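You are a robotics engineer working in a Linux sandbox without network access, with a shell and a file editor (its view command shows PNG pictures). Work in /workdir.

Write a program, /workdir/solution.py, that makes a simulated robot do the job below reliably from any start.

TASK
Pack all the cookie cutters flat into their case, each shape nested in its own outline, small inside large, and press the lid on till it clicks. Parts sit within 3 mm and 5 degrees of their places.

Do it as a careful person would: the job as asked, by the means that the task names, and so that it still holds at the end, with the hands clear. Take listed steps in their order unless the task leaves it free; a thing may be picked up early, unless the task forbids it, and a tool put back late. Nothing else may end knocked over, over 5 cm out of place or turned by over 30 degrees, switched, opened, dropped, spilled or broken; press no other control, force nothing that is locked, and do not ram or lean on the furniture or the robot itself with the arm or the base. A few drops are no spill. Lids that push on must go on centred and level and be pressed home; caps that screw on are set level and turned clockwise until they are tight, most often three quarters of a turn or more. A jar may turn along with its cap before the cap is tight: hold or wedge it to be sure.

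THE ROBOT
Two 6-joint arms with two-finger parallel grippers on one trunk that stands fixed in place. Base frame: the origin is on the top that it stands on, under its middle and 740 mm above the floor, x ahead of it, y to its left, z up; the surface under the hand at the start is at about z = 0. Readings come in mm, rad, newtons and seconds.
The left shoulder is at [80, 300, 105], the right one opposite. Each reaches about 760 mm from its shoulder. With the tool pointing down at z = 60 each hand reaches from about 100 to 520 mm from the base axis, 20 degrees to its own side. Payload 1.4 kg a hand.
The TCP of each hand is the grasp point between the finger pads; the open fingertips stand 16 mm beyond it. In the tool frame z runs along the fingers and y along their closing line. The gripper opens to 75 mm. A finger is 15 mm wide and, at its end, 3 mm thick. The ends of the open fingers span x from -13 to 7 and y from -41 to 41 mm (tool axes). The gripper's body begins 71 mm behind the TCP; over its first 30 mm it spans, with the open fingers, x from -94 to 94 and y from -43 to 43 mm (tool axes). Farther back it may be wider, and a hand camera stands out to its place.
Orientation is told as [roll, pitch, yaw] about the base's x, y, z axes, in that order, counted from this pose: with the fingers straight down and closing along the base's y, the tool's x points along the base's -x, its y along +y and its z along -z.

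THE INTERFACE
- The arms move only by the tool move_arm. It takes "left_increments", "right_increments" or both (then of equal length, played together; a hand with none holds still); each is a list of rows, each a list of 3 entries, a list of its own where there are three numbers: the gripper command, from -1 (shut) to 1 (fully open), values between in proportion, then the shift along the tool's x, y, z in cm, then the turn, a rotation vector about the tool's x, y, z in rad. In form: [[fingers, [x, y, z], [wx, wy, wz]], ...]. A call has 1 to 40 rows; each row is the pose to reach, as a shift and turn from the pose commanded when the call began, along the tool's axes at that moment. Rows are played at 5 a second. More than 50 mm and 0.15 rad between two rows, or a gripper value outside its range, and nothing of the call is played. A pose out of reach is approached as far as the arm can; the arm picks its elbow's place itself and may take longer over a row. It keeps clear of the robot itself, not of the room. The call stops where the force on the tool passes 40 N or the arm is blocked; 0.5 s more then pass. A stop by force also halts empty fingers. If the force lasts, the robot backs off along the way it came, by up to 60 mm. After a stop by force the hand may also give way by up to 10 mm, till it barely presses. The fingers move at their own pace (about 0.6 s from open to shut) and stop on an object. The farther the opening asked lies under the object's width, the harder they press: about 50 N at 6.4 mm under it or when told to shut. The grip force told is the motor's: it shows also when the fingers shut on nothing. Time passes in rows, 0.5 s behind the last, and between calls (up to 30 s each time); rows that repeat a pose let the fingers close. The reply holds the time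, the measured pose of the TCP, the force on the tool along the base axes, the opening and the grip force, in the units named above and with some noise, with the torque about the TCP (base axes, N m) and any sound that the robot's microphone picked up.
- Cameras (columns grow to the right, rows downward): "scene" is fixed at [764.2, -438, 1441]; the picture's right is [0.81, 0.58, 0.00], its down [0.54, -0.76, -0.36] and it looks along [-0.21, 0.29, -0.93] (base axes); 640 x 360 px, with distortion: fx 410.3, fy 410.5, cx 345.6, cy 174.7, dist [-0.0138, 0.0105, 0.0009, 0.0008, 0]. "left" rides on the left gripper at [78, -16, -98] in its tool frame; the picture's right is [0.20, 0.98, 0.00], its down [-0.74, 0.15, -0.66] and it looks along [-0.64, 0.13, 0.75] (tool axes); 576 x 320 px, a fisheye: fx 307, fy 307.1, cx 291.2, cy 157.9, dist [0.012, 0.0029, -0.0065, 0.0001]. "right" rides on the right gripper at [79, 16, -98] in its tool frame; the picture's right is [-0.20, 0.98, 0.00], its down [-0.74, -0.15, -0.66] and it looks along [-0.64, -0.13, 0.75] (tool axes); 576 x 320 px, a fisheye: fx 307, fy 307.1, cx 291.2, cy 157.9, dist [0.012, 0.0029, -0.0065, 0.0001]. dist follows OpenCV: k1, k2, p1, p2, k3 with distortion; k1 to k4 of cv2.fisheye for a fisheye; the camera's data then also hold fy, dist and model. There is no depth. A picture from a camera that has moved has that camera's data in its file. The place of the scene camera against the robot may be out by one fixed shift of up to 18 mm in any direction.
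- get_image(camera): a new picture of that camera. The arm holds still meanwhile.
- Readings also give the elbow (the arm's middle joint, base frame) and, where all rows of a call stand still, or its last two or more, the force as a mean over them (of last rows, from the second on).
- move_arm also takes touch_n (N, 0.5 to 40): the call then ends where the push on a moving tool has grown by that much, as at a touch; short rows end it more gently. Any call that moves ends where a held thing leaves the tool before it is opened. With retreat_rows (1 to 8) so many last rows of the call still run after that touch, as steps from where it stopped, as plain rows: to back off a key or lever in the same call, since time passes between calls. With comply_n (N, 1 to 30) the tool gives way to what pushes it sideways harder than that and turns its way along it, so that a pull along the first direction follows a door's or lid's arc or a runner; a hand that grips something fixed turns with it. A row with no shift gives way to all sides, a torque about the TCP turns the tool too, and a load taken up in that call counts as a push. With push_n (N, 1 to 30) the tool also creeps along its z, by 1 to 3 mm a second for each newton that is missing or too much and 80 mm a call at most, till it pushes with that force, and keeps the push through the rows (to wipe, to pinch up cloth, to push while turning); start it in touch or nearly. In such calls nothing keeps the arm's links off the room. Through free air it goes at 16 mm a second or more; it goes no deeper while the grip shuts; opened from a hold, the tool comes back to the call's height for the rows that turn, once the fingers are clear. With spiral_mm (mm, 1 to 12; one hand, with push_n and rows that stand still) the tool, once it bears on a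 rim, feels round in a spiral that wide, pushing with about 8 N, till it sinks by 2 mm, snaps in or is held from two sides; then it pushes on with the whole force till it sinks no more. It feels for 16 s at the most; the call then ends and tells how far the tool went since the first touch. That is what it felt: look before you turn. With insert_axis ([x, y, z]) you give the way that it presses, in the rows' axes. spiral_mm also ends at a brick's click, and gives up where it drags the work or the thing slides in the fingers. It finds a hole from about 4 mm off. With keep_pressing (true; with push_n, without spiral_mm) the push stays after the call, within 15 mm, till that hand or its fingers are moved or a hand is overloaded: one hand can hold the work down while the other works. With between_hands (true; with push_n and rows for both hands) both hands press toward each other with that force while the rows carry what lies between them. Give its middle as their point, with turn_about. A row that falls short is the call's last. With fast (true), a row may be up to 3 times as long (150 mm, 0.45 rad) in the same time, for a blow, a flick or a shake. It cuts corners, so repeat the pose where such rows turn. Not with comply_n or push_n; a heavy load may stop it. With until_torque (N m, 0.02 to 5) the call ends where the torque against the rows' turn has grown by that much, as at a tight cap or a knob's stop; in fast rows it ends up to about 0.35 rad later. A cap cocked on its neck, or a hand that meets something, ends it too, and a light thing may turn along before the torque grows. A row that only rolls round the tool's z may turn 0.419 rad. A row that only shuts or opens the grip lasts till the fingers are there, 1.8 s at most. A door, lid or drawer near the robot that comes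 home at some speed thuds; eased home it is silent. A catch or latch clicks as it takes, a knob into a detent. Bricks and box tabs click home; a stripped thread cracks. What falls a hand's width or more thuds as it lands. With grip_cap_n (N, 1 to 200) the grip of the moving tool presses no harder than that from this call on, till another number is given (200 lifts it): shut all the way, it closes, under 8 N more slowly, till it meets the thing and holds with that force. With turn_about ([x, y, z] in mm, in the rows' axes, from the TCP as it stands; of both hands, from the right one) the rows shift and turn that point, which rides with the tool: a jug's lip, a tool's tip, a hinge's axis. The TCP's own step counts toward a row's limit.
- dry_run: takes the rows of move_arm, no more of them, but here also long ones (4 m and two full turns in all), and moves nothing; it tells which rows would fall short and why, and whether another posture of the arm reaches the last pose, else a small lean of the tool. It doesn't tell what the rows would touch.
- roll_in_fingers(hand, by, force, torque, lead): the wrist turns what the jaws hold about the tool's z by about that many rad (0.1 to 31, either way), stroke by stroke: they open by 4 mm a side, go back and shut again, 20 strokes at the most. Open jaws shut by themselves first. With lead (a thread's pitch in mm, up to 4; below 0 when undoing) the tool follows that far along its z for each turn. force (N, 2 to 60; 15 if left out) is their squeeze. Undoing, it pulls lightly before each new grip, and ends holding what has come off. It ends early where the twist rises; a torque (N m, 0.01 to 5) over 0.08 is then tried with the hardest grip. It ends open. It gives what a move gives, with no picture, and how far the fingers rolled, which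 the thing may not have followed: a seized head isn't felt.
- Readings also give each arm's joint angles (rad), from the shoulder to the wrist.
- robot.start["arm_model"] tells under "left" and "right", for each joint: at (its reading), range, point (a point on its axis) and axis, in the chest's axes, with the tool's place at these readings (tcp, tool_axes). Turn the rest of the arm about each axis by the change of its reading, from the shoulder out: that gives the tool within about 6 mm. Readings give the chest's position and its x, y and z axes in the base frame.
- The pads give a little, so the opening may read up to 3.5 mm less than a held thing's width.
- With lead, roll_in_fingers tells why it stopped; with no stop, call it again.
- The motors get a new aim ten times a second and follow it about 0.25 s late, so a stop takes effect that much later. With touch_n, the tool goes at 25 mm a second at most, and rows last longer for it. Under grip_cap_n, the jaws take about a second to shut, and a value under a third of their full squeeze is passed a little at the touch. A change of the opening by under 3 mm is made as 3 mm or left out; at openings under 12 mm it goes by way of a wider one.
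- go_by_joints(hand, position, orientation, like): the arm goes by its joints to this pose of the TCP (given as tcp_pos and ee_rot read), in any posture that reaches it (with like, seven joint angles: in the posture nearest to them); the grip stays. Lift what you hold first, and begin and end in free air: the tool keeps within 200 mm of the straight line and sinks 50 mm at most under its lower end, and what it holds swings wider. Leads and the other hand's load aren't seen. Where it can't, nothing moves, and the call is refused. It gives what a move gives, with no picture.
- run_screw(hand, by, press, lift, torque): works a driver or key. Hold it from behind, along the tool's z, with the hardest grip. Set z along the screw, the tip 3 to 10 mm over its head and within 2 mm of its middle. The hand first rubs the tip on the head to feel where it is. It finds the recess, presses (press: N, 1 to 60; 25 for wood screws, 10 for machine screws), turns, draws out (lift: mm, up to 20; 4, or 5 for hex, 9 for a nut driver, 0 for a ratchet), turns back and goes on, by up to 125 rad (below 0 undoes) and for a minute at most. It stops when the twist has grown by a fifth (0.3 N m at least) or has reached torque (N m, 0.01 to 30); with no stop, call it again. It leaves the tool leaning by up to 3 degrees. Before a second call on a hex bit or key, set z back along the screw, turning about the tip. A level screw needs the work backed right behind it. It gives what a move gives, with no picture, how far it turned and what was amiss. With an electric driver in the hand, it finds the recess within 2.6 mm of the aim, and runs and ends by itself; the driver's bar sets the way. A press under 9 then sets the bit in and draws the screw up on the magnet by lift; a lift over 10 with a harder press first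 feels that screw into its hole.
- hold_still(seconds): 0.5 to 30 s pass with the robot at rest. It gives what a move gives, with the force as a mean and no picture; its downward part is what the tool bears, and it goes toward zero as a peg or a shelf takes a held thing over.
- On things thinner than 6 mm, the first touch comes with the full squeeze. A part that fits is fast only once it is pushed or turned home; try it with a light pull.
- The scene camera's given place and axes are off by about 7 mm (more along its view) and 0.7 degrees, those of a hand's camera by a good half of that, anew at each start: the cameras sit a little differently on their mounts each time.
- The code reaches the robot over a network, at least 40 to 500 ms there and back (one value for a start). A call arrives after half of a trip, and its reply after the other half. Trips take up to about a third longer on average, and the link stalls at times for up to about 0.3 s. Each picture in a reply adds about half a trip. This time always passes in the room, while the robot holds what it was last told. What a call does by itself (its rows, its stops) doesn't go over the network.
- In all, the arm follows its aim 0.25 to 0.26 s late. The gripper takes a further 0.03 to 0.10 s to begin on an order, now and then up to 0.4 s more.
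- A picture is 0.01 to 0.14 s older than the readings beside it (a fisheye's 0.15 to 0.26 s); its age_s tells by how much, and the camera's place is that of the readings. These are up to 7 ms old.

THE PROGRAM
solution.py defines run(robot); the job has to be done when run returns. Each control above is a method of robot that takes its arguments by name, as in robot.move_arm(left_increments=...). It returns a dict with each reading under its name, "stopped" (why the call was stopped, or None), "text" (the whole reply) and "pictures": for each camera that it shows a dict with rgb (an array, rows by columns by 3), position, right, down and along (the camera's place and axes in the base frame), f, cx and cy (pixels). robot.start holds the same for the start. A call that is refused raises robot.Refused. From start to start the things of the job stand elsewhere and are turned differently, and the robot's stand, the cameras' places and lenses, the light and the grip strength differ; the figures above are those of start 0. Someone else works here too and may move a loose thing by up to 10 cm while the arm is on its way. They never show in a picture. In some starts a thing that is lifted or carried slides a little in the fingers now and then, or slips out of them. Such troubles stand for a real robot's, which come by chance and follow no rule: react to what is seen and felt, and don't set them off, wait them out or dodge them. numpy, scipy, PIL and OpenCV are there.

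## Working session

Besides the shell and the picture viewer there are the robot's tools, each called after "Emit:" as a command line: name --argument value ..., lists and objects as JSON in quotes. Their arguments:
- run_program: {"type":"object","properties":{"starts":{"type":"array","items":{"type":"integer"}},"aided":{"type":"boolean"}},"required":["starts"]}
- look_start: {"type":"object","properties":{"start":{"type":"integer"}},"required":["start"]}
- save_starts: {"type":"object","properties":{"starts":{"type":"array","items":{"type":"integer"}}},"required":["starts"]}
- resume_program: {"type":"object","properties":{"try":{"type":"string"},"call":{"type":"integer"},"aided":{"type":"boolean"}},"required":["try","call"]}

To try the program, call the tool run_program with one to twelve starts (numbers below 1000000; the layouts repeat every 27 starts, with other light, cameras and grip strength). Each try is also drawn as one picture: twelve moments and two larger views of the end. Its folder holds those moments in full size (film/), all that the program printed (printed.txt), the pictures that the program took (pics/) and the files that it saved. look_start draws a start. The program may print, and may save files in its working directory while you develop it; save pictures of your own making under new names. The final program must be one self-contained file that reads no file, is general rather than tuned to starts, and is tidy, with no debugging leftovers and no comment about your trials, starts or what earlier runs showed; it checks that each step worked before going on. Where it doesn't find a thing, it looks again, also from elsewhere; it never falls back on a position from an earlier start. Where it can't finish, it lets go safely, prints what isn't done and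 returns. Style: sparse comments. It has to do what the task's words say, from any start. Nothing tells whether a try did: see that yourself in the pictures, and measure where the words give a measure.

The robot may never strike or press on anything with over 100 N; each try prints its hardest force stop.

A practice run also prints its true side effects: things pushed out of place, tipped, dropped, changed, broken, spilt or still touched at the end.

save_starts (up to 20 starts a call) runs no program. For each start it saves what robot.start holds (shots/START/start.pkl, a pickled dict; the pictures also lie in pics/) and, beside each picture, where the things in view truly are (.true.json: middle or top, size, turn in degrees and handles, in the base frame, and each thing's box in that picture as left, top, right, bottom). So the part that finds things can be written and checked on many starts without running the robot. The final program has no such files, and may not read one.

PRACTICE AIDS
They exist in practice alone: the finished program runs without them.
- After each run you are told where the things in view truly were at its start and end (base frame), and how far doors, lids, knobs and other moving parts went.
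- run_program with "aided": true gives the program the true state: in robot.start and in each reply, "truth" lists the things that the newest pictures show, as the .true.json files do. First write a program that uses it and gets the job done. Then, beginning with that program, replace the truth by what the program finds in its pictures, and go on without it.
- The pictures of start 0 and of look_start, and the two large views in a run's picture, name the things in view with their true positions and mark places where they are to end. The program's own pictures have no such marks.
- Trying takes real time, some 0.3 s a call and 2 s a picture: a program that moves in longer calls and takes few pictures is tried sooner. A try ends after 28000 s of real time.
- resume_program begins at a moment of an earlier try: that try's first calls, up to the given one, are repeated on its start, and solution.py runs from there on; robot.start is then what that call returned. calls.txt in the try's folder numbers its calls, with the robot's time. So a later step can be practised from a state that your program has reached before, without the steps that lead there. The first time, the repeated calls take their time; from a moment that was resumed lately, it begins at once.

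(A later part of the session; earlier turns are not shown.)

```bash
cd /workdir; cat src/62_plan.py
```

```text
# ---------------------------------------------------------------- what stands where

POLE = np.array([[15 - .28 * z, 0, z, 42 if z < 50 else 31] for z in range(0, 900, 20)])
PAD = pose((-2, 0, 12))
GRIP_HEIGHT = 14.


def hand_pose(x, y, z, yaw, tilt, roll=0.):
    """The tool with the middle of its pads at x, y, z, its fingers leaning toward the yaw."""
    return flat(x, y, yaw, z) @ pose(turn=(0, -tilt, 0)) @ flat(0, 0, roll) @ DOWN @ inv(PAD)


@functools.lru_cache(None)
def spans(shape, level):
    """Where the pads can go on a cutter's outside, closing along y, and the width there."""
    P = outline_of(shape, level)
    P = (P + np.linspace(0, 1, 40)[:, None, None] * (np.roll(P, -1, 0) - P)).reshape(-1, 2)
    middle, first, count = {'star': (0, 0, 10), 'heart': (-2.55, PI / 4, 4),
                            'round': (0, 0, 24), 'square': (0, 0, 4)}[shape]
    found = []
    for yaw in first + np.arange(count) * 2 * PI / count:
        T = flat(0, middle, yaw)
        x, y = ((P - T[:2, 3]) @ T[:2, :2]).T
        y = y[np.abs(x) < 7.5]
        found.append((T @ flat(0, (y.max() + y.min()) / 2), y.max() - y.min()))
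    return found


@functools.lru_cache(None)
def hand_points(side, width):
    """Points on the hand in the tool's frame, each with the room that it wants."""
    rows = []
    for z in (16, 11, 6, 0, -7, -15, -26, -38, -50, -64):
        back, front, thick = (np.interp(-z, -FINGER[:, 0], FINGER[:, k]) for k in (1, 2, 3))
        rows += [(x, way * (width / 2 + y), z, 2.5 + max(-z, 0) / 16)
                 for x in np.linspace(back, front, 3 + (z < -20) * 2) for y in (0, thick + .8) for way in (-1, 1)]
    rows += [(x, y, z, 6) for x in np.linspace(-94, 15, 7) for y in np.linspace(-43, 43, 5) for z in (-71, -101)
             if abs(y) > 40 or x in (-94, 15)]
    aside = 17.5 if side == 'right' else -17.5
    return np.array(rows + [(86, aside, -107, 23), (55, aside / 2, -115, 18), (-44, 0, -130, 45), (-44, 0, -166, 45)])


class Grip:
    """A way to take a thing: its pose in the tool's frame before and after the fingers shut."""

    def __init__(self, cost, before, width, opening, after=None, run_up=0., slack=1.):
        self.cost, self.width, self.opening, self.slack = cost, width, min(opening, 75.), slack
        self.open, self.shut, self.back = before, before if after is None else after, pose((0, 0, -run_up))


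def best_first(grips):
    return sorted((grip for grip in grips if grip.cost < np.inf), key=lambda grip: grip.cost)[:30]


class Cutter:
    """A cutter; its shape is known once a hand's camera has seen it."""

    def __init__(self, level, place, shape=None):
        self.level, self.place, self.shape = level, place, shape

    @property
    def body(self):
        return cutter_body(self.shape, self.level)

    @property
    def outline(self):
        return outline_of(self.shape, self.level)

    @property
    def radius(self):
        return norm(self.outline).max() if self.shape else 39 - 4.5 * self.level

    def __str__(self):
        return f'{SIZES[self.level]} {self.shape or COLOURS[self.level]} cutter'


class Lid:
    shape, radius = 'lid', LID_HALF * 2 ** .5
    outline = np.vstack([square(LID_HALF) + s * (np.roll(square(LID_HALF), 1, 0) - square(LID_HALF)) for s in np.arange(8) / 8])

    def __init__(self, place):
        self.place, self.body = place, lid_body()

    def __str__(self):
        return 'lid'


class Table:
    """The things on the table. Packed cutters are told in the case's frame, from the innermost on."""

    def __init__(self):
        self.case = self.lid = self.top = None
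        self.loose, self.nests = [], {shape: [] for shape in POCKETS}
        self.shifts, self.trust, self.empty_spots = [], {'case': .35, 'lid': .35}, []

    def shift(self):
        """What is to be added to places in the scene picture."""
        return np.median(self.shifts, axis=0) if self.shifts else np.zeros(2)

    def covers(self, xy, margin=0.):
        covered = np.zeros(xy.shape[:-1], bool)
        for place, half in ((self.lid, LID_HALF), (self.case, CASE_HALF)):
            if place is not None:
                covered |= np.abs((xy - place[:2, 3]) @ place[:2, :2]).max(-1) < half + margin
        return covered

    def update(self, top):
        """Takes in a scene picture; what it hides stays as it was."""
        self.top, shift = top, self.shift()
        for name, (place, share) in (('lid', top.lid), ('case', top.case)):
            known = getattr(self, name)
            if share > self.trust[name]:
                self.trust[name], place = min(share, .68), flat(*shift) @ place
                if known is None:
                    setattr(self, name, place)
                elif norm((place - known)[:2, 3]) > 28:
                    log('scene moves', name, share, place[:2, 3], known[:2, 3])  #D
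                    setattr(self, name, flat(*place[:2, 3], yaw_of(known) + wrap(yaw_of(place) - yaw_of(known), PI / 2)))
        spots = [(level, xy + shift) for level, xy in top.cutters(self.covers(GRID + shift, 12))]
        empty, kept = morph(top.bare, cv2.MORPH_ERODE, 30) & ~top.hidden, []
        for cutter in self.loose:
            at = cutter.place[:2, 3]
            same = [spot for spot in spots if spot[0] == cutter.level and norm(spot[1] - at) < 32]
            if same and not cutter.shape:
                cutter.place = flat(*same[0][1])
            spots = [spot for spot in spots if all(spot is not other for other in same)]
            if same or not empty[cell(at - shift)]:
                kept.append(cutter)
        self.loose = kept + [Cutter(level, flat(*xy)) for level, xy in spots
                             if not any(c.level == level and norm(c.place[:2, 3] - xy) < 25 for c in self.empty_spots)]

    def add(self, thing, place):
        thing.place = place
        if thing.shape == 'lid':
            self.lid = place
        else:
            self.loose.append(thing)

    def remove(self, thing):
        if thing.shape == 'lid':
            self.lid = None
        else:
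            self.loose.remove(thing)

    def missing(self, level):
        """The shapes of that size that are still to be packed."""
        return [shape for shape, nest in self.nests.items()
                if (level < 3 or shape == 'round') and all(cutter.level != level for cutter in nest)]

    def due(self, cutter):
        """Whether all the smaller ones of its shape are packed."""
        return all(cutter.shape not in self.missing(level) for level in range(cutter.level + 1, 4))

    def seat(self, shape, turns=0):
        return flat(*POCKETS[shape], turns * 2 * PI / SYMMETRY[shape], CASE_FLOOR)

    def under(self, cutter, place):
        """The cutter and what it surrounds at that place."""
        inside = [c for c in self.loose if c.level > cutter.level and norm((c.place - place)[:2, 3]) < 8]
        in_pocket = norm((place - self.case @ self.seat(cutter.shape))[:2, 3]) < 8
        return [cutter] + inside + [cutter.shape] * int(in_pocket)

    def room(self, X, skip=()):
        """How far points stay from the table and from the things on it."""
        z = X[:, 2]
        discs = [(*c.place[:2, 3], c.radius, c.place[2, 3] + HEIGHT) for c in self.loose if c not in skip]
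        discs += [(*(self.case @ nest[-1].place)[:2, 3], nest[-1].radius, CASE_FLOOR + HEIGHT)
                  for shape, nest in self.nests.items() if nest and shape not in skip]
        room = z + 1000 * ('table' in skip)
        if 'case' not in skip:
            out = np.abs(apply(inv(self.case), X)[:, :2]).max(1) - CASE_HALF
            room = np.min([room, np.maximum(np.abs(out + 1.5) - 1.5, z - CASE_RIM), np.maximum(out, z - CASE_RIDGE + 2)], 0)
        if self.lid is not None and 'lid' not in skip:
            out = np.abs(apply(inv(self.lid), X)[:, :2]).max(1) - LID_HALF
            room = np.minimum(room, np.maximum(out, z - self.lid[2, 3] - LID_TOP))
            if 'knob' not in skip:
                discs.append((*self.lid[:2, 3], KNOB_RADIUS, self.lid[2, 3] + KNOB_TOP))
        if discs:
            x, y, radius, top = np.array(discs).T
            room = np.minimum(room, np.maximum(np.hypot(X[:, :1] - x, X[:, 1:2] - y) - radius, X[:, 2:] - top).min(1))
        return room


class Planner:
    """Rates poses of the working arm and finds ways between them."""

    TRAVEL_HEIGHT = 52.

    def __init__(self, arm, idle, table):
        self.arm, self.idle, self.table = arm, idle, table
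        self.shunned = []
        self.carry()

    def carry(self, grasp=np.eye(4), outline=np.zeros((0, 2))):
        self.load = np.c_[apply(grasp, np.c_[outline, outline[:, 0] * 0]), outline[:, 0] * 0 + 5]

    def polar(self, xy):
        d = xy - self.arm.chain.base[:2]
        return np.arctan2(d[1], d[0]), norm(d)

    def points(self, T, width):
        P = np.vstack([hand_points(self.arm.side, round(width)), self.load])
        return apply(T, P[:, :3]), P[:, 3]

    def clear_of_robot(self, q, X, want):
        """How far the arm stays from the pole, the other arm and its own foot."""
        tall = np.vstack([POLE, self.idle.balls(self.idle.q)])
        P = np.vstack([np.c_[X, want][want > 4], self.arm.balls(q).reshape(7, 7, 4)[:, 2:4].reshape(-1, 4)])
        tall = tall[norm(tall[:, :3] - X[0]) < 480]
        room = (norm(P[:, None, :3] - tall[:, :3]) - P[:, 3:] - tall[:, 3]).min(initial=99)
        off = X - self.arm.chain.base * [1, 1, 0]
        column = np.maximum(norm(off[:, :2]) - 45, X[:, 2] - 150)
        plate = np.maximum((np.abs(off[:, :2]) - [36, 100]).max(1), X[:, 2] - 20)
        return min(room, (np.minimum(column, plate) - want).min())

    def rate(self, T, width, skip=(), least=.04):
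        """The cost of a pose of the tool: infinite where it is out of reach or the hand would touch something."""
        margin = self.arm.margin(T)
        if margin < least:
            return np.inf
        q, (X, want) = self.arm.angles(T), self.points(T, width)
        hand = slice(len(X) - len(self.load))
        room = min((self.table.room(X[hand], skip) - want[hand]).min(), self.clear_of_robot(q, X, want))
        if room < 0:
            return np.inf
        stretch = ramp(FOREARM_BEND - q[2], -.7, -.2)
        failures = sum(norm(T[:3, 3] - S[:3, 3]) < 25 and gap(T, S)[1] < .35 for S in self.shunned)
        return 2 * ramp(-margin, -.25, 0) ** 2 + 3 * stretch ** 2 + 2 / (1 + room) + self.overhang(X) / 20 + 2 * failures

    def overhang(self, X):
        """How far points stand out beyond the table's edge, where there may be a wall."""
        return self.table.top.overhang[cell(X[:, :2] - self.table.shift())].max()

    def lifted(self, q, rise):
        """Straight up. A stretched elbow stays as it is, and the hand leans a little instead."""
        chain, goal = self.arm.chain, raised(self.arm.tool(q), rise)
        if q[2] > FOREARM_BEND + .9:
            up = self.arm.angles(goal)
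            if chain.margin(up) > .03:
                return up
        up = q.copy()
        for _ in range(2):
            miss = (inv(self.arm.tool(up)) @ goal)[:3, 3]
            up[[1, 3]] += np.linalg.lstsq(chain.jacobian(up)[:3, [1, 3]], miss, rcond=None)[0]
            up[3] = min(up[3], chain.high[3] - .02)
        return up

    def lowest(self, q):
        X, want = self.points(self.arm.tool(q), self.arm.width)
        return (X[:, 2] - np.maximum(want - 6, 0)).min()

    def climb(self, q):
        rise = self.TRAVEL_HEIGHT - self.lowest(q)
        return [q] + [self.lifted(q, h) for h in np.linspace(0, rise, int(rise / 12) + 2)[1:]] if rise > 2 else [q]

    def across(self, stops):
        """Joint angles that pass through the stops and stay level between them."""
        for a, b in zip(stops, stops[1:]):
            low = self.lowest(a), self.lowest(b)
            for s in np.linspace(0, 1, int(np.abs(b - a).max() / .1) + 2)[1:]:
                q = a + s * (b - a)
                yield self.lifted(q, low[0] + s * (low[1] - low[0]) - self.lowest(q)) if s < 1 else q

    def routes(self, start, goal):
        """Clear ways up, across and down; those that keep over the table come first."""
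        up, down, spare = self.climb(start), self.climb(goal)[::-1], []
        allowed = 10 + max(self.overhang(self.points(self.arm.tool(q), 75)[0]) for q in (start, goal))
        for between in itertools.chain([[]], self.detours(up[-1], down[0])):
            path, overhang = [], 0
            for q in self.across([up[-1]] + between + [down[0]]):
                X, want = self.points(self.arm.tool(q), 75)
                path.append(q)
                overhang = max(overhang, self.overhang(X))
                if self.arm.chain.margin(q) < 0 or self.clear_of_robot(q, X, want) < 0:
                    break
            else:
                if overhang < allowed:
                    yield up[1:] + path + down[1:]
                else:
                    spare.append((overhang, up[1:] + path + down[1:]))
        yield from (path for _, path in sorted(spare, key=lambda way: way[0]))

    def detours(self, a, b):
        """Stops for ways that keep nearer to the arm's foot or farther from it. A lid goes edge first, and tilted."""
        base, rolls, tilts = self.arm.chain.base[:2], (0, 1.5, -1.5), (0,)
        if len(self.load) == len(Lid.outline):
            x, y = (self.load[1] - self.load[0])[:2]
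            rolls, tilts = wrap(np.arctan2(y, x), PI / 2) + np.array([0, 1, -1]) * PI / 2, (0, .3, .55)
        for tilt, z, radius, roll in itertools.product(tilts, (85, 130, 180, 250), (240, 160, 145, 130, 330), rolls):
            stops = [self.arm.angles(hand_pose(*base + radius * unit_at(q[0]), z, q[0], tilt, roll)) for q in (a, b)]
            if self.arm.chain.margin(stops[0]) > 0 and self.lowest(stops[0]) > self.TRAVEL_HEIGHT - 8:
                yield stops

    def viewpoints(self, target, rolls=(0, .8, -.8, 1.6, -1.6), heights=(70, 105, 150, 200)):
        """Poses from which the camera has a point in open view, the better ones first."""
        swing, found = self.polar(target[:2])[0], []
        for roll, tilt, z, gaze in itertools.product(rolls, (0, .25, .5, -.3), heights, (.47, .62)):
            T = hand_pose(0, 0, z, swing + roll, tilt)
            eye, ray = apply(T, self.arm.seat[:3, 3]), T[:3, :3] @ [-np.sin(gaze), 0, np.cos(gaze)]
            distance = (target[2] - eye[2]) / ray[2]
            T[:2, 3] += (target - eye - distance * ray)[:2]
            found.append((distance / 100 + 2 * max(gaze + tilt - .5, 0) + .4 * abs(roll) + abs(tilt), T))
        found = [(cost + self.rate(T, 75), T) for cost, T in found]
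        return [T for cost, T in sorted(found, key=lambda f: f[0]) if cost < np.inf]

    def grasps(self, cutter, place, skip, tilts):
        """The cost of each grip of a cutter that stands at a place, at each tilt of the hand."""
        return np.array([[self.rate(place @ T @ hand_pose(0, 0, GRIP_HEIGHT, 0, tilt), min(width + 14, 75), skip)
                          for tilt in tilts] for T, width in spans(cutter.shape, cutter.level)])

    def picks(self, cutter, place):
        """Grips across a cutter, the best first. Those that do not suit its pocket cost over 50."""
        tilts = np.array([-.6, -.45, -.3, -.15, 0, .15, .3, .42, .54, .64, .72, .79])
        seat = self.table.case @ self.table.seat(cutter.shape)
        pick = self.grasps(cutter, place, self.table.under(cutter, place), tilts) + 2 * np.abs(tilts)
        put = self.grasps(cutter, seat, self.table.under(cutter, seat), tilts)
        put += np.where(np.abs(tilts + .02) < .45, 3 * np.abs(tilts + .1), np.inf)
        kinds = len(put) // SYMMETRY[cutter.shape]
        cost = pick + np.minimum([put[k % kinds::kinds].min(0) for k in range(len(put))], 50)
        found = []
        for k, j in np.argwhere(np.isfinite(cost)):
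            T, width = spans(cutter.shape, cutter.level)[k]
            found.append(Grip(cost[k, j], inv(T @ hand_pose(0, 0, GRIP_HEIGHT, 0, tilts[j])), width, width + 16))
        return best_first(found)

    def hopeful(self, place):
        """Far things get the benefit of the doubt until they are seen from close by."""
        swing, reach = self.polar(place[:2, 3])
        return pose(np.r_[-7 * ramp(reach, 700, 760) * unit_at(swing), max(-place[2, 3], 0)]) @ place

    def pinches(self, cutter):
        """Grips on one wall: from above, or for a far cutter with one finger over the other, which tips it up."""
        P, found, opening = cutter.outline, [], 21.
        place = self.hopeful(cutter.place)
        swing, skip = self.polar(place[:2, 3])[0], self.table.under(cutter, place)
        for a, b in zip(P, np.roll(P, -1, 0)):
            wall = flat(*(a + b) / 2, np.arctan2(*(b - a)[::-1]) + PI / 2)
            for side in (-1, 1):
                T = wall @ hand_pose(1, 0, GRIP_HEIGHT + 2, side * PI / 2, 0)
                found.append(Grip(self.rate(place @ T, 14, skip) - (place @ T)[2, 3] / 10, inv(T), WALL, 14))
            if abs(wrap(yaw_of(place @ wall) - swing)) > .9:
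                continue
            for tilt, side, roll in itertools.product(np.arange(.5, 1.2, .05), (-1, 1), (0, .25)):
                T = pose(turn=(0, -tilt, 0)) @ DOWN @ flat(0, 0, side * (PI / 2 - roll))
                tips = apply(T, [(-1, way * opening / 2, 16) for way in (-1, 1)])
                T = wall @ pose((1.5, 0, 5.5 + 5 * roll) - tips[tips[:, 2].argmin()]) @ T
                cost = self.rate(place @ T, opening, skip) + 8 * tilt + 4 * roll
                shut = inv(wall @ pose((1, 0, HEIGHT + 3)) @ DOWN @ flat(0, 0, side * PI / 2))
                found.append(Grip(cost, inv(T), WALL, opening, shut, 14.))
        return best_first(found)

    def knob_grips(self, place):
        swing, found = self.polar(place[:2, 3])[0] - yaw_of(place), []
        for roll, tilt in itertools.product(np.arange(-5, 6) * .3, (0, .15, .3, .42, .52, .62, .72, .8)):
            T = hand_pose(0, 0, KNOB_FOOT + 3, swing + roll, tilt) @ pose((0, 0, 8 - 4 * tilt))
            cost = self.rate(place @ T, 60, ['knob'], .07) + 4 * tilt + .3 * abs(roll)
            found.append(Grip(cost, inv(T), 2 * KNOB_RADIUS, 60))
        return best_first(found)

    def knob_pinches(self, place):
        """Grips on the rim of a far knob, with one finger over it and the other under it, up against the stem."""
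        swing, found = self.polar(place[:2, 3])[0] - yaw_of(place), []
        for tilt, side, turn, short in itertools.product((1.28, 1.32), (-1, 1), (0, .12, .24), (3, 7, 11)):
            T = (flat(0, 0, swing - side * turn) @ pose((-short, 0, KNOB_FOOT + 4), (0, -tilt, 0))
                 @ DOWN @ flat(0, 0, side * PI / 2, -16))
            cost = self.rate(self.hopeful(place) @ T, 26, ['lid'], .025) + tilt + turn + short / 2
            found.append(Grip(cost, inv(T), 15, 26, run_up=32., slack=2.5))
        return best_first(found)

    def lane(self, place, grip, home):
        """Poses of the tool that slide the pinched lid toward home, or None."""
        base, (swing, reach), found = self.arm.chain.base[:2], self.polar(place[:2, 3]), []
        outline = np.c_[Lid.outline, np.zeros(len(Lid.outline))]
        least = min(self.table.room(apply(place, outline), ['lid', 'table']).min() - 2, 14)
        allowed = self.overhang(apply(place, outline)) + 5
        for turn, radius in itertools.product(np.arange(-15, 16) * .06, np.arange(reach - 30, 450, -25)):
            places = [flat(*base + (reach + s * s * (radius - reach)) * unit_at(swing + s * turn), yaw_of(place) + s * turn)
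                      for s in np.linspace(0, 1, 15)[1:]]
            swept, left = np.vstack([apply(T, outline) for T in places]), norm(places[-1][:2, 3] - home)
            room = self.table.room(swept, ['lid', 'table']).min()
            if room > least and self.overhang(swept) < allowed and left < norm(place[:2, 3] - home) - 20:
                found.append((60 / max(room, 5) + abs(turn) + max(left, 490) / 25 + 3 * (left > 630), places))
        for _, places in sorted(found, key=lambda f: f[0]):
            poses = [T @ inv(grip.shut) for T in places]
            if all(self.rate(T, grip.width, ['lid'], 0) < np.inf for T in poses):
                return poses
        return None
```

```bash
cd /workdir; cat src/70_hand.py
```

```text
# ---------------------------------------------------------------- seeing and handling

ROUGH = (8, 8, 6, 4, 3, 2, 2)


class Worker:
    """One arm at work, with what it knows of the table. The other arm stays folded."""

    def __init__(self, robot):
        self.robot, self.table = robot, Table()
        self.arm, self.idle = Arm(robot, 'left'), Arm(robot, 'right')
        self.main = self.plan = self.goal = self.held = self.sight = None
        self.held_width = self.attempts = 0

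    @property
    def grasp(self):
        """The held thing in the tool's frame; sight has it in the camera's."""
        return self.arm.mount() @ self.sight

    def survey(self, picture=None):
        picture = picture or self.robot.get_image(camera='scene')['pictures']['scene']
        balls = np.vstack([POLE] + [arm.balls(arm.q) for arm in (self.arm, self.idle)])
        self.table.update(TopView(View(picture), balls))
        if isinstance(self.held, Lid):
            self.table.lid = None
        log('survey', ' '.join(f'{c.level}{(c.shape or "")[:2]}' for c in self.table.loose), self.table.shift())  #D

    def fold(self, arm, radius):
        arm.anchor()
        goal = hand_pose(*arm.chain.base[:2] + (radius, 0), 100, 0, 0)
        if not arm.follow([arm.angles(blend(arm.tool(), goal, s)) for s in np.linspace(0, 1, 6)[1:]]):
            print(f'The {arm.side} arm did not fold all the way.')

    def prepare(self):
        """Folds both arms out of the view, chooses the one nearer to the case and calibrates it there."""
        table = self.table
        if self.main is None:
            self.survey(self.robot.start['pictures']['scene'])
            for radius in (210, 170):
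                for arm in (self.arm, self.idle):
                    self.fold(arm, radius)
                self.survey()
                if table.case is not None:
                    break
            else:
                raise Trouble('the case was not found')
            self.arm, self.idle = sorted((self.arm, self.idle), key=lambda arm: norm(arm.chain.base - table.case[:3, 3]))
            self.main = self.arm
            self.fold(self.idle, 175)
        told = table.case[:2, 3]
        self.calibrate()
        if norm(table.case[:2, 3] - told) < 45:
            table.shifts.append(table.case[:2, 3] - told)
        for place in [cutter.place for cutter in table.loose] + [table.lid] * (table.lid is not None):
            place[:2, 3] += table.shift()
        self.survey()

    def calibrate(self):
        """Looks at the case from three sides, which tells how the arm's readings are off."""
        self.plan = Planner(self.arm, self.idle, self.table)
        self.find_case(fresh=True)
        for roll in (1.3, -1.3):
            if self.go_to_first(self.plan.viewpoints(apply(self.table.case, (0, 0, CASE_FLOOR)), [roll], [85, 110])):
                self.see_case(self.look(), wide=True)

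    def change_arms(self):
        if not self.go_to_first([hand_pose(*self.arm.chain.base[:2] + (radius, 0), 100, 0, 0) for radius in (175, 210)]):
            raise Trouble('the arm could not be folded')
        self.arm, self.idle = self.idle, self.arm
        for cutter in self.table.loose:
            cutter.shape = None
        self.calibrate()

    def nearer_to_idle(self, thing):
        at = thing.place[:2, 3]
        return self.arm is self.main and norm(at - self.idle.chain.base[:2]) < norm(at - self.arm.chain.base[:2])

    def move(self, path, **options):
        if not self.arm.follow(path, **options):
            raise Trouble('the arm was stopped')

    def climb(self):
        path = self.plan.climb(self.arm.q)[1:]
        if path:
            self.move(path, step=18)
        if not self.arm.sure:
            self.arm.anchor()

    def way_to(self, q, onward=()):
        """A clear way to the joint angles that the robot has agreed to, or None."""
        if not self.arm.sure:
            self.climb()
        self.goal = self.arm.tool(([q] + list(onward))[-1])
        for path in itertools.islice(self.plan.routes(self.arm.q, q), 12):
            objection = self.arm.objection(path + list(onward))
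            if objection != 'way':
                return None if objection else path
        return None

    def go_to_first(self, poses):
        for T in poses[:16]:
            path = self.way_to(self.arm.angles(T))
            if path:
                self.move(path)
                return True
        return False

    def go_and_look(self, target, attempt, **options):
        """Takes a picture of a point, from a different side at each attempt."""
        rolls = [(0, .8, -.8, 1.6, -1.6), (.8, 1.6), (-.8, -1.6), (0,)][attempt % 4]
        if self.held is None:
            self.arm.opening = 75.
        if not (self.go_to_first(self.plan.viewpoints(target, rolls, **options))
                or self.go_to_first(self.plan.viewpoints(target))):
            log('no viewpoint', target)  #D
        return self.look()

    def stand_back(self, attempt):
        """Takes a scene picture with the arm out of the way, to one side or the other."""
        swings = np.array([-1.2, .7, -.5, 0])[[attempt % 2, 2, 3]] * np.sign(-self.arm.chain.base[1])
        self.go_to_first([hand_pose(*self.arm.chain.base[:2] + 200 * unit_at(swing), 110, swing, 0) for swing in swings])
        self.survey()

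    def look(self):
        arm, view = self.arm, self.arm.look()
        if not arm.tips_seen and self.held is None and arm.width > 45:
            arm.tips_seen = arm.find_fingertips(view)
            log('tips', arm.tips_seen, arm.state[9:12])  #D
        return view

    def contents(self, case):
        return [(cutter.body, case @ cutter.place) for nest in self.table.nests.values() for cutter in nest[-1:]]

    def load_in_view(self):
        return [] if self.held is None else [(self.held.body, self.sight)]

    def see_case(self, view, wide=False, fresh=False):
        """The case in the camera's frame, or None."""
        body, start = case_body(), inv(self.arm.camera()) @ self.table.case

        def fit_from(T, reach):
            T = view.slide(body, T, reach, self.load_in_view() + self.contents(T)) if reach else T
            return view.fit(body, T, (15, 15, 15, .08, .08, .1), ROUGH, self.load_in_view() + self.contents(T))

        fit = fit_from(start, 0)
        if fresh or not fit.good(.62, 60):
            turns = np.arange(4) * PI / 2 if wide and not any(self.table.nests.values()) else [0]
            fits = [fit_from(start @ flat(0, 0, turn + more), 80 if wide else 40)
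                    for turn in turns for more in ((0, .14, -.14) if wide else [0])]
            fit = max(fits + [fit], key=lambda f: f.share * (f.count > 50))
        log('case', fit.share, fit.count, twist(inv(start) @ fit.place) * [1, 1, 1, 1e3, 1e3, 1e3], quiet=True)  #D
        if not fit.good(.5, 50):
            return None
        self.table.case, self.table.trust['case'] = self.arm.learn('case', fit, fresh), .68
        return fit.place

    def find_case(self, fresh=False):
        for attempt in range(5):
            view = self.go_and_look(apply(self.table.case, (0, 0, CASE_FLOOR)), attempt, heights=(110, 150))
            if self.see_case(view, True, fresh) is not None:
                return
            self.table.trust['case'] = .35
            self.stand_back(attempt)
        raise Trouble('the case was not found')

    def match_cutter(self, view, level, near, radius, foot):
        """The best fit and the shape of a cutter of that size that lies on the table or, with a foot over 0, on a thing."""
        table, camera = self.table, self.arm.camera()
        case = inv(camera) @ table.case
        others = self.contents(case) + [(case_body(), case)] if foot else []
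        packed = [apply(table.case, c.place[:3, 3])[:2] for nest in table.nests.values() for c in nest if c.level == level]

        def covers(xy):
            if not foot:
                return table.covers(xy, 6)
            return sum((norm(xy - at) < 34 - NEST_STEP * level for at in packed), ~table.covers(xy, 45)) > 0

        def best(starts, spread):
            fits = [(view.fit(cutter_body(shape, level), inv(camera) @ T, spread, others=others), shape) for shape, T in starts]
            return max(fits, key=lambda f: f[0].share * (f[0].count > 30), default=(Fit(None, 0, 0, None), None))

        guesses = view.guess_cutters(camera, level, table.missing(level), near, radius, foot, covers)
        fit, shape = best(guesses[:6], (8, 8, 5, .04, .04, .2))
        if guesses and not fit.good(.72):
            tilts = [pose(HEIGHT * UP + z * UP, np.r_[turn, 0]) @ pose(-HEIGHT * UP)
                     for z in (5, 18) for turn in np.vstack([[0, 0], circle(.33, 6)])]
            fit, shape = best([(shape, T @ tilt) for shape, T in guesses[:3] for tilt in tilts], (10, 10, 10, .2, .2, .2))
        log('spot', level, near, foot, shape, fit.share, fit.count)  #D
        return fit, shape

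    def spot_cutter(self, view, level, near, radius):
        """The cutter of that size that shows around a point, or None. The table takes note of it."""
        table = self.table
        for foot in (0., CASE_RIDGE)[:1 + table.covers(near, radius)]:
            fit, shape = self.match_cutter(view, level, near, radius, foot)
            if fit.good(.72):
                break
        else:
            return None
        cutter = Cutter(level, None, shape)
        self.note(cutter, fit, fresh=True)
        for old in [c for c in table.loose if c.level == level]:
            if old.shape == shape or norm((old.place - cutter.place)[:2, 3]) < 32:
                table.loose.remove(old)
                if not old.shape and not foot:
                    table.shifts.append(table.shift() + (cutter.place - old.place)[:2, 3])
        table.loose.append(cutter)
        return cutter

    def note(self, cutter, fit, fresh=False):
        place = self.arm.camera() @ fit.place
        if abs(place[2, 3]) < 5 + 10 * fresh and tilt_of(place) < .08 and not self.table.covers(place[:2, 3]):
            self.arm.learn('thing', fit, fresh)
            place = self.arm.camera() @ fit.place
        cutter.place = levelled(place, place[2, 3]) if tilt_of(place) < .06 else place

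    def see_again(self, cutter):
        view, back = self.look(), inv(self.arm.camera())
        others = self.contents(back @ self.table.case) + [(case_body(), back @ self.table.case)]
        for slide in (False, True):
            start = view.slide(cutter.body, back @ cutter.place, 30) if slide else back @ cutter.place
            fit = view.fit(cutter.body, start, (8, 8, 6, .04, .04, .1), ROUGH, others)
            log('again', fit.share, fit.count, twist(inv(back @ cutter.place) @ fit.place) * [1, 1, 1, 1e3, 1e3, 1e3], quiet=True)  #D
            if fit.good(.62 if slide else .7):
                return self.note(cutter, fit)
        trouble, cutter.shape = Trouble(f'the {cutter} is not where it was'), None
        raise trouble

    def see_held(self, view, case=None, known=True):
        """Measures how the thing sits in the fingers. A faint picture does not overrule a known pose."""
        body, start = self.held.body, self.sight
        others = [] if case is None else self.contents(case) + [(case_body(), case)]
        fit = view.fit(body, start, (4, 4, 4, .08, .08, .1), ROUGH, others)
        if not fit.good(.78):
            pad = inv(self.arm.mount()) @ PAD
            starts = [view.slide(body, pad @ pose(turn=(0, turn, 0)) @ inv(pad) @ start, 30)
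                      for turn in (0, .2, -.2, .4, -.4)]
            fit = max([view.fit(body, T, (8, 8, 8, .2, .2, .2), ROUGH, others) for T in starts] + [fit],
                      key=lambda f: f.share * (f.count > 30))
            steady = view.fit(body, start, (.1, .1, .1, .002, .002, .002), (2, 2), others)
            log('steady', steady.share, fit.share, quiet=True)  #D
            if known and steady.share > max(fit.share - .17, .3):
                return
        log('held', fit.share, fit.count, twist(inv(start) @ fit.place) * [1, 1, 1, 1e3, 1e3, 1e3], quiet=True)  #D
        if not fit.good(.55):
            raise Trouble(f'the {self.held} does not show in the fingers')
        self.sight = fit.place

    def holds(self):
        """Whether the thing is still in the fingers."""
        if self.held_width > 20 and self.arm.width < 8:
            return False
        try:
            self.see_held(self.look())
        except Trouble:
            return self.arm.width > 8
        return True

    def reach(self, thing, grips, see):
        """Sets the open fingers about a thing, by the first grip that has a clear way; see measures its place anew."""
        arm, plan = self.arm, self.plan
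        for grip in grips:
            goal = arm.angles(thing.place @ inv(grip.open) @ grip.back)
            path = self.way_to(plan.lifted(goal, 34), [goal])
            if path:
                break
        else:
            return None
        log('pick', str(thing), thing.place[:3, 3], 'cost', grip.cost, 'q', goal * 1000)  #D
        arm.opening = grip.opening
        self.move(path)
        see(thing)
        goal = arm.angles(thing.place @ inv(grip.open) @ grip.back)
        if arm.chain.margin(goal) < .018 or norm((arm.tool() - arm.tool(goal))[:2, 3]) > 30:
            raise Trouble(f'the {thing} is not where it was')
        if norm((arm.tool() - arm.tool(goal))[:2, 3]) > 8:
            self.move([plan.lifted(goal, 34)], step=12)
        self.move([plan.lifted(goal, rise) for rise in (28, 19, 10, 0)], step=12)
        see(thing)
        tolerance = np.array([2, 2, 1.2, .05, .05, 1 if thing.shape in ('round', 'lid') else .06])
        if grip.back[2, 3]:
            arm.trim(inv(grip.back) @ grip.open, thing.place, tolerance * [3, 1.5, 2, 2, 2, 2], 2)
            self.glide(thing.place @ inv(grip.open), -grip.back[2, 3])
        log('at grasp', arm.miss(grip.open, thing.place) * [1, 1, 1, 1e3, 1e3, 1e3])  #D
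        arm.trim(grip.open, thing.place, tolerance * grip.slack)
        log('at grasp', arm.miss(grip.open, thing.place) * [1, 1, 1, 1e3, 1e3, 1e3])  #D
        if norm(arm.miss(grip.open, thing.place) / tolerance) > 2 + grip.slack:
            self.back_off(grip)
            raise Trouble(f'the fingers did not get down beside the {thing}')
        return grip

    def glide(self, goal, length):
        """Goes the last stretch along the fingers in steps, each making up for the miss of the one before."""
        arm, lead = self.arm, np.zeros(3)
        for left in np.linspace(length - 9, 0, int(length / 7)):
            stop = goal @ pose((0, 0, -left))
            self.move([arm.angles(pose(lead) @ stop)], step=6, free=False)
            lead += (stop - arm.tool())[:3, 3]
            log('glide', (stop - arm.tool())[:3, 3], arm.q[2])  #D
            lead -= stop[:3, 2] * (lead @ stop[:3, 2]) / 2

    def back_off(self, grip):
        arm = self.arm
        arm.grip(grip.opening)
        if grip.back[2, 3]:
            self.move([arm.angles(arm.tool() @ grip.back)], step=6, free=False)

    def shut(self, thing, grip, force):
        self.arm.grip(0, grip_cap_n=force)
        log('take', str(thing), grip.width, self.arm.width)  #D
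        if not max(grip.width - 7, grip.width / 2 - 1.5) < self.arm.width < grip.width + 5:
            self.back_off(grip)
            raise Trouble(f'the fingers missed the {thing}')

    def pick(self, thing, grips, see):
        """Takes a thing, lifts it and looks how it sits. False if there is no way to it."""
        arm, grip = self.arm, self.reach(thing, grips, see)
        if grip is None:
            return False
        self.shut(thing, grip, 200. if thing.shape == 'lid' else 18.)
        self.held, self.sight, self.held_width, self.attempts = thing, inv(arm.mount()) @ grip.shut, arm.width, 0
        self.plan.carry(grip.shut, thing.outline)
        self.table.remove(thing)
        self.climb()
        self.see_held(self.look(), known=False)
        self.plan.carry(self.grasp, thing.outline)
        return True

    def let_go(self, rise=34.):
        arm, self.held = self.arm, None
        self.plan.carry()
        arm.grip(arm.width + 14)
        self.move([self.plan.lifted(arm.q, rise * s) for s in (.3, .6, 1)], step=12)

    def free_places(self, radius):
        """Spots of bare table in easy reach, with room for a thing of that radius."""
        table, base = self.table, self.main.chain.base[:2]
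        xy = base + np.vstack([circle(r, int(r / 6)) for r in range(240, 580, 35)])
        inner = morph(table.top.top, cv2.MORPH_ERODE, 2 * radius + 40)
        xy = xy[inner[cell(xy - table.shift())] & (norm(xy) > radius + 110) & (xy[:, 0] > base[0])
                & (norm(xy - self.arm.chain.base[:2]) < 580) & (norm(xy - self.idle.tool()[:2, 3]) > radius + 130)]
        room = table.room(np.c_[xy, np.zeros(len(xy))], ['table']) - radius
        return xy[room > 18], room[room > 18]

    def set_aside(self, handy):
        """Stands the held thing on a free spot, if possible in a pose that is handy for the next grip."""
        arm, plan, thing = self.arm, self.plan, self.held
        now, options = arm.tool() @ self.grasp, []
        xy, room = self.free_places(thing.radius)
        costs = 40 / room + norm(xy - now[:2, 3]) / 200 + np.abs(norm(xy - self.main.chain.base[:2]) - 380) / 100
        for k in np.argsort(costs)[:24]:
            for yaw in np.arange(12) * PI / 6:
                place = flat(*xy[k], yaw)
                options.append((costs[k] + plan.rate(place @ inv(self.grasp), arm.width + 14), place))
        places = [place for cost, place in sorted(options, key=lambda o: o[0]) if cost < np.inf]
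        plan.carry()
        best = list(itertools.islice(filter(handy, places[:24]), 1))
        plan.carry(self.grasp, thing.outline)
        for place in best + places[:12]:
            path = self.way_to(plan.lifted(arm.angles(place @ inv(self.grasp)), 36))
            if path:
                break
        else:
            raise Trouble(f'there is no free spot for the {thing}')
        log('aside', place[:2, 3], len(best))  #D
        self.move(path)
        if not self.holds():
            raise Trouble(f'the {thing} has slipped out')
        goal = arm.angles(place @ inv(self.grasp))
        self.move([plan.lifted(goal, rise) for rise in (20, 10, 0)], step=10, free=False)
        log('put down', arm.miss(self.grasp, place) * [1, 1, 1, 1e3, 1e3, 1e3])  #D
        self.table.add(thing, levelled(arm.tool() @ self.grasp))
        self.let_go()

    def recover(self):
        """Gets back to a known state after a trouble."""
        arm, table, thing = self.arm, self.table, self.held
        if self.plan is None:
            return
        self.plan.shunned += [] if self.goal is None else [self.goal]
        if thing is not None:
            arm.grip(0)
            if not self.holds():
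                print(f'The {thing} has slipped out of the fingers.')
                table.add(thing if thing.shape == 'lid' else Cutter(thing.level, None), levelled(arm.tool() @ self.grasp))
                self.held = None
                self.plan.carry()
        self.climb()
        self.survey()

    def persist(self, step, tries):
        """Repeats a step that went wrong."""
        for attempt in range(tries):
            try:
                if attempt:
                    self.recover()
                return step()
            except (Trouble, self.robot.Refused) as trouble:
                log('TROUBLE', trouble)  #D
                if attempt == tries - 1:
                    raise Trouble(trouble)
                print(f'Trying again: {trouble}.')

    def let_go_safely(self):
        try:
            self.persist(lambda: self.held is None or self.set_aside(lambda place: True), 3)
        except Trouble:
            height = (self.arm.tool() @ self.grasp)[2, 3]
            self.arm.follow([self.plan.lifted(self.arm.q, -height * s) for s in (.3, .6, 1)], step=8, free=False)
            self.arm.grip(75)
            self.held = None
        if self.plan is not None:
            self.arm.follow(self.plan.climb(self.arm.q), step=18)
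```

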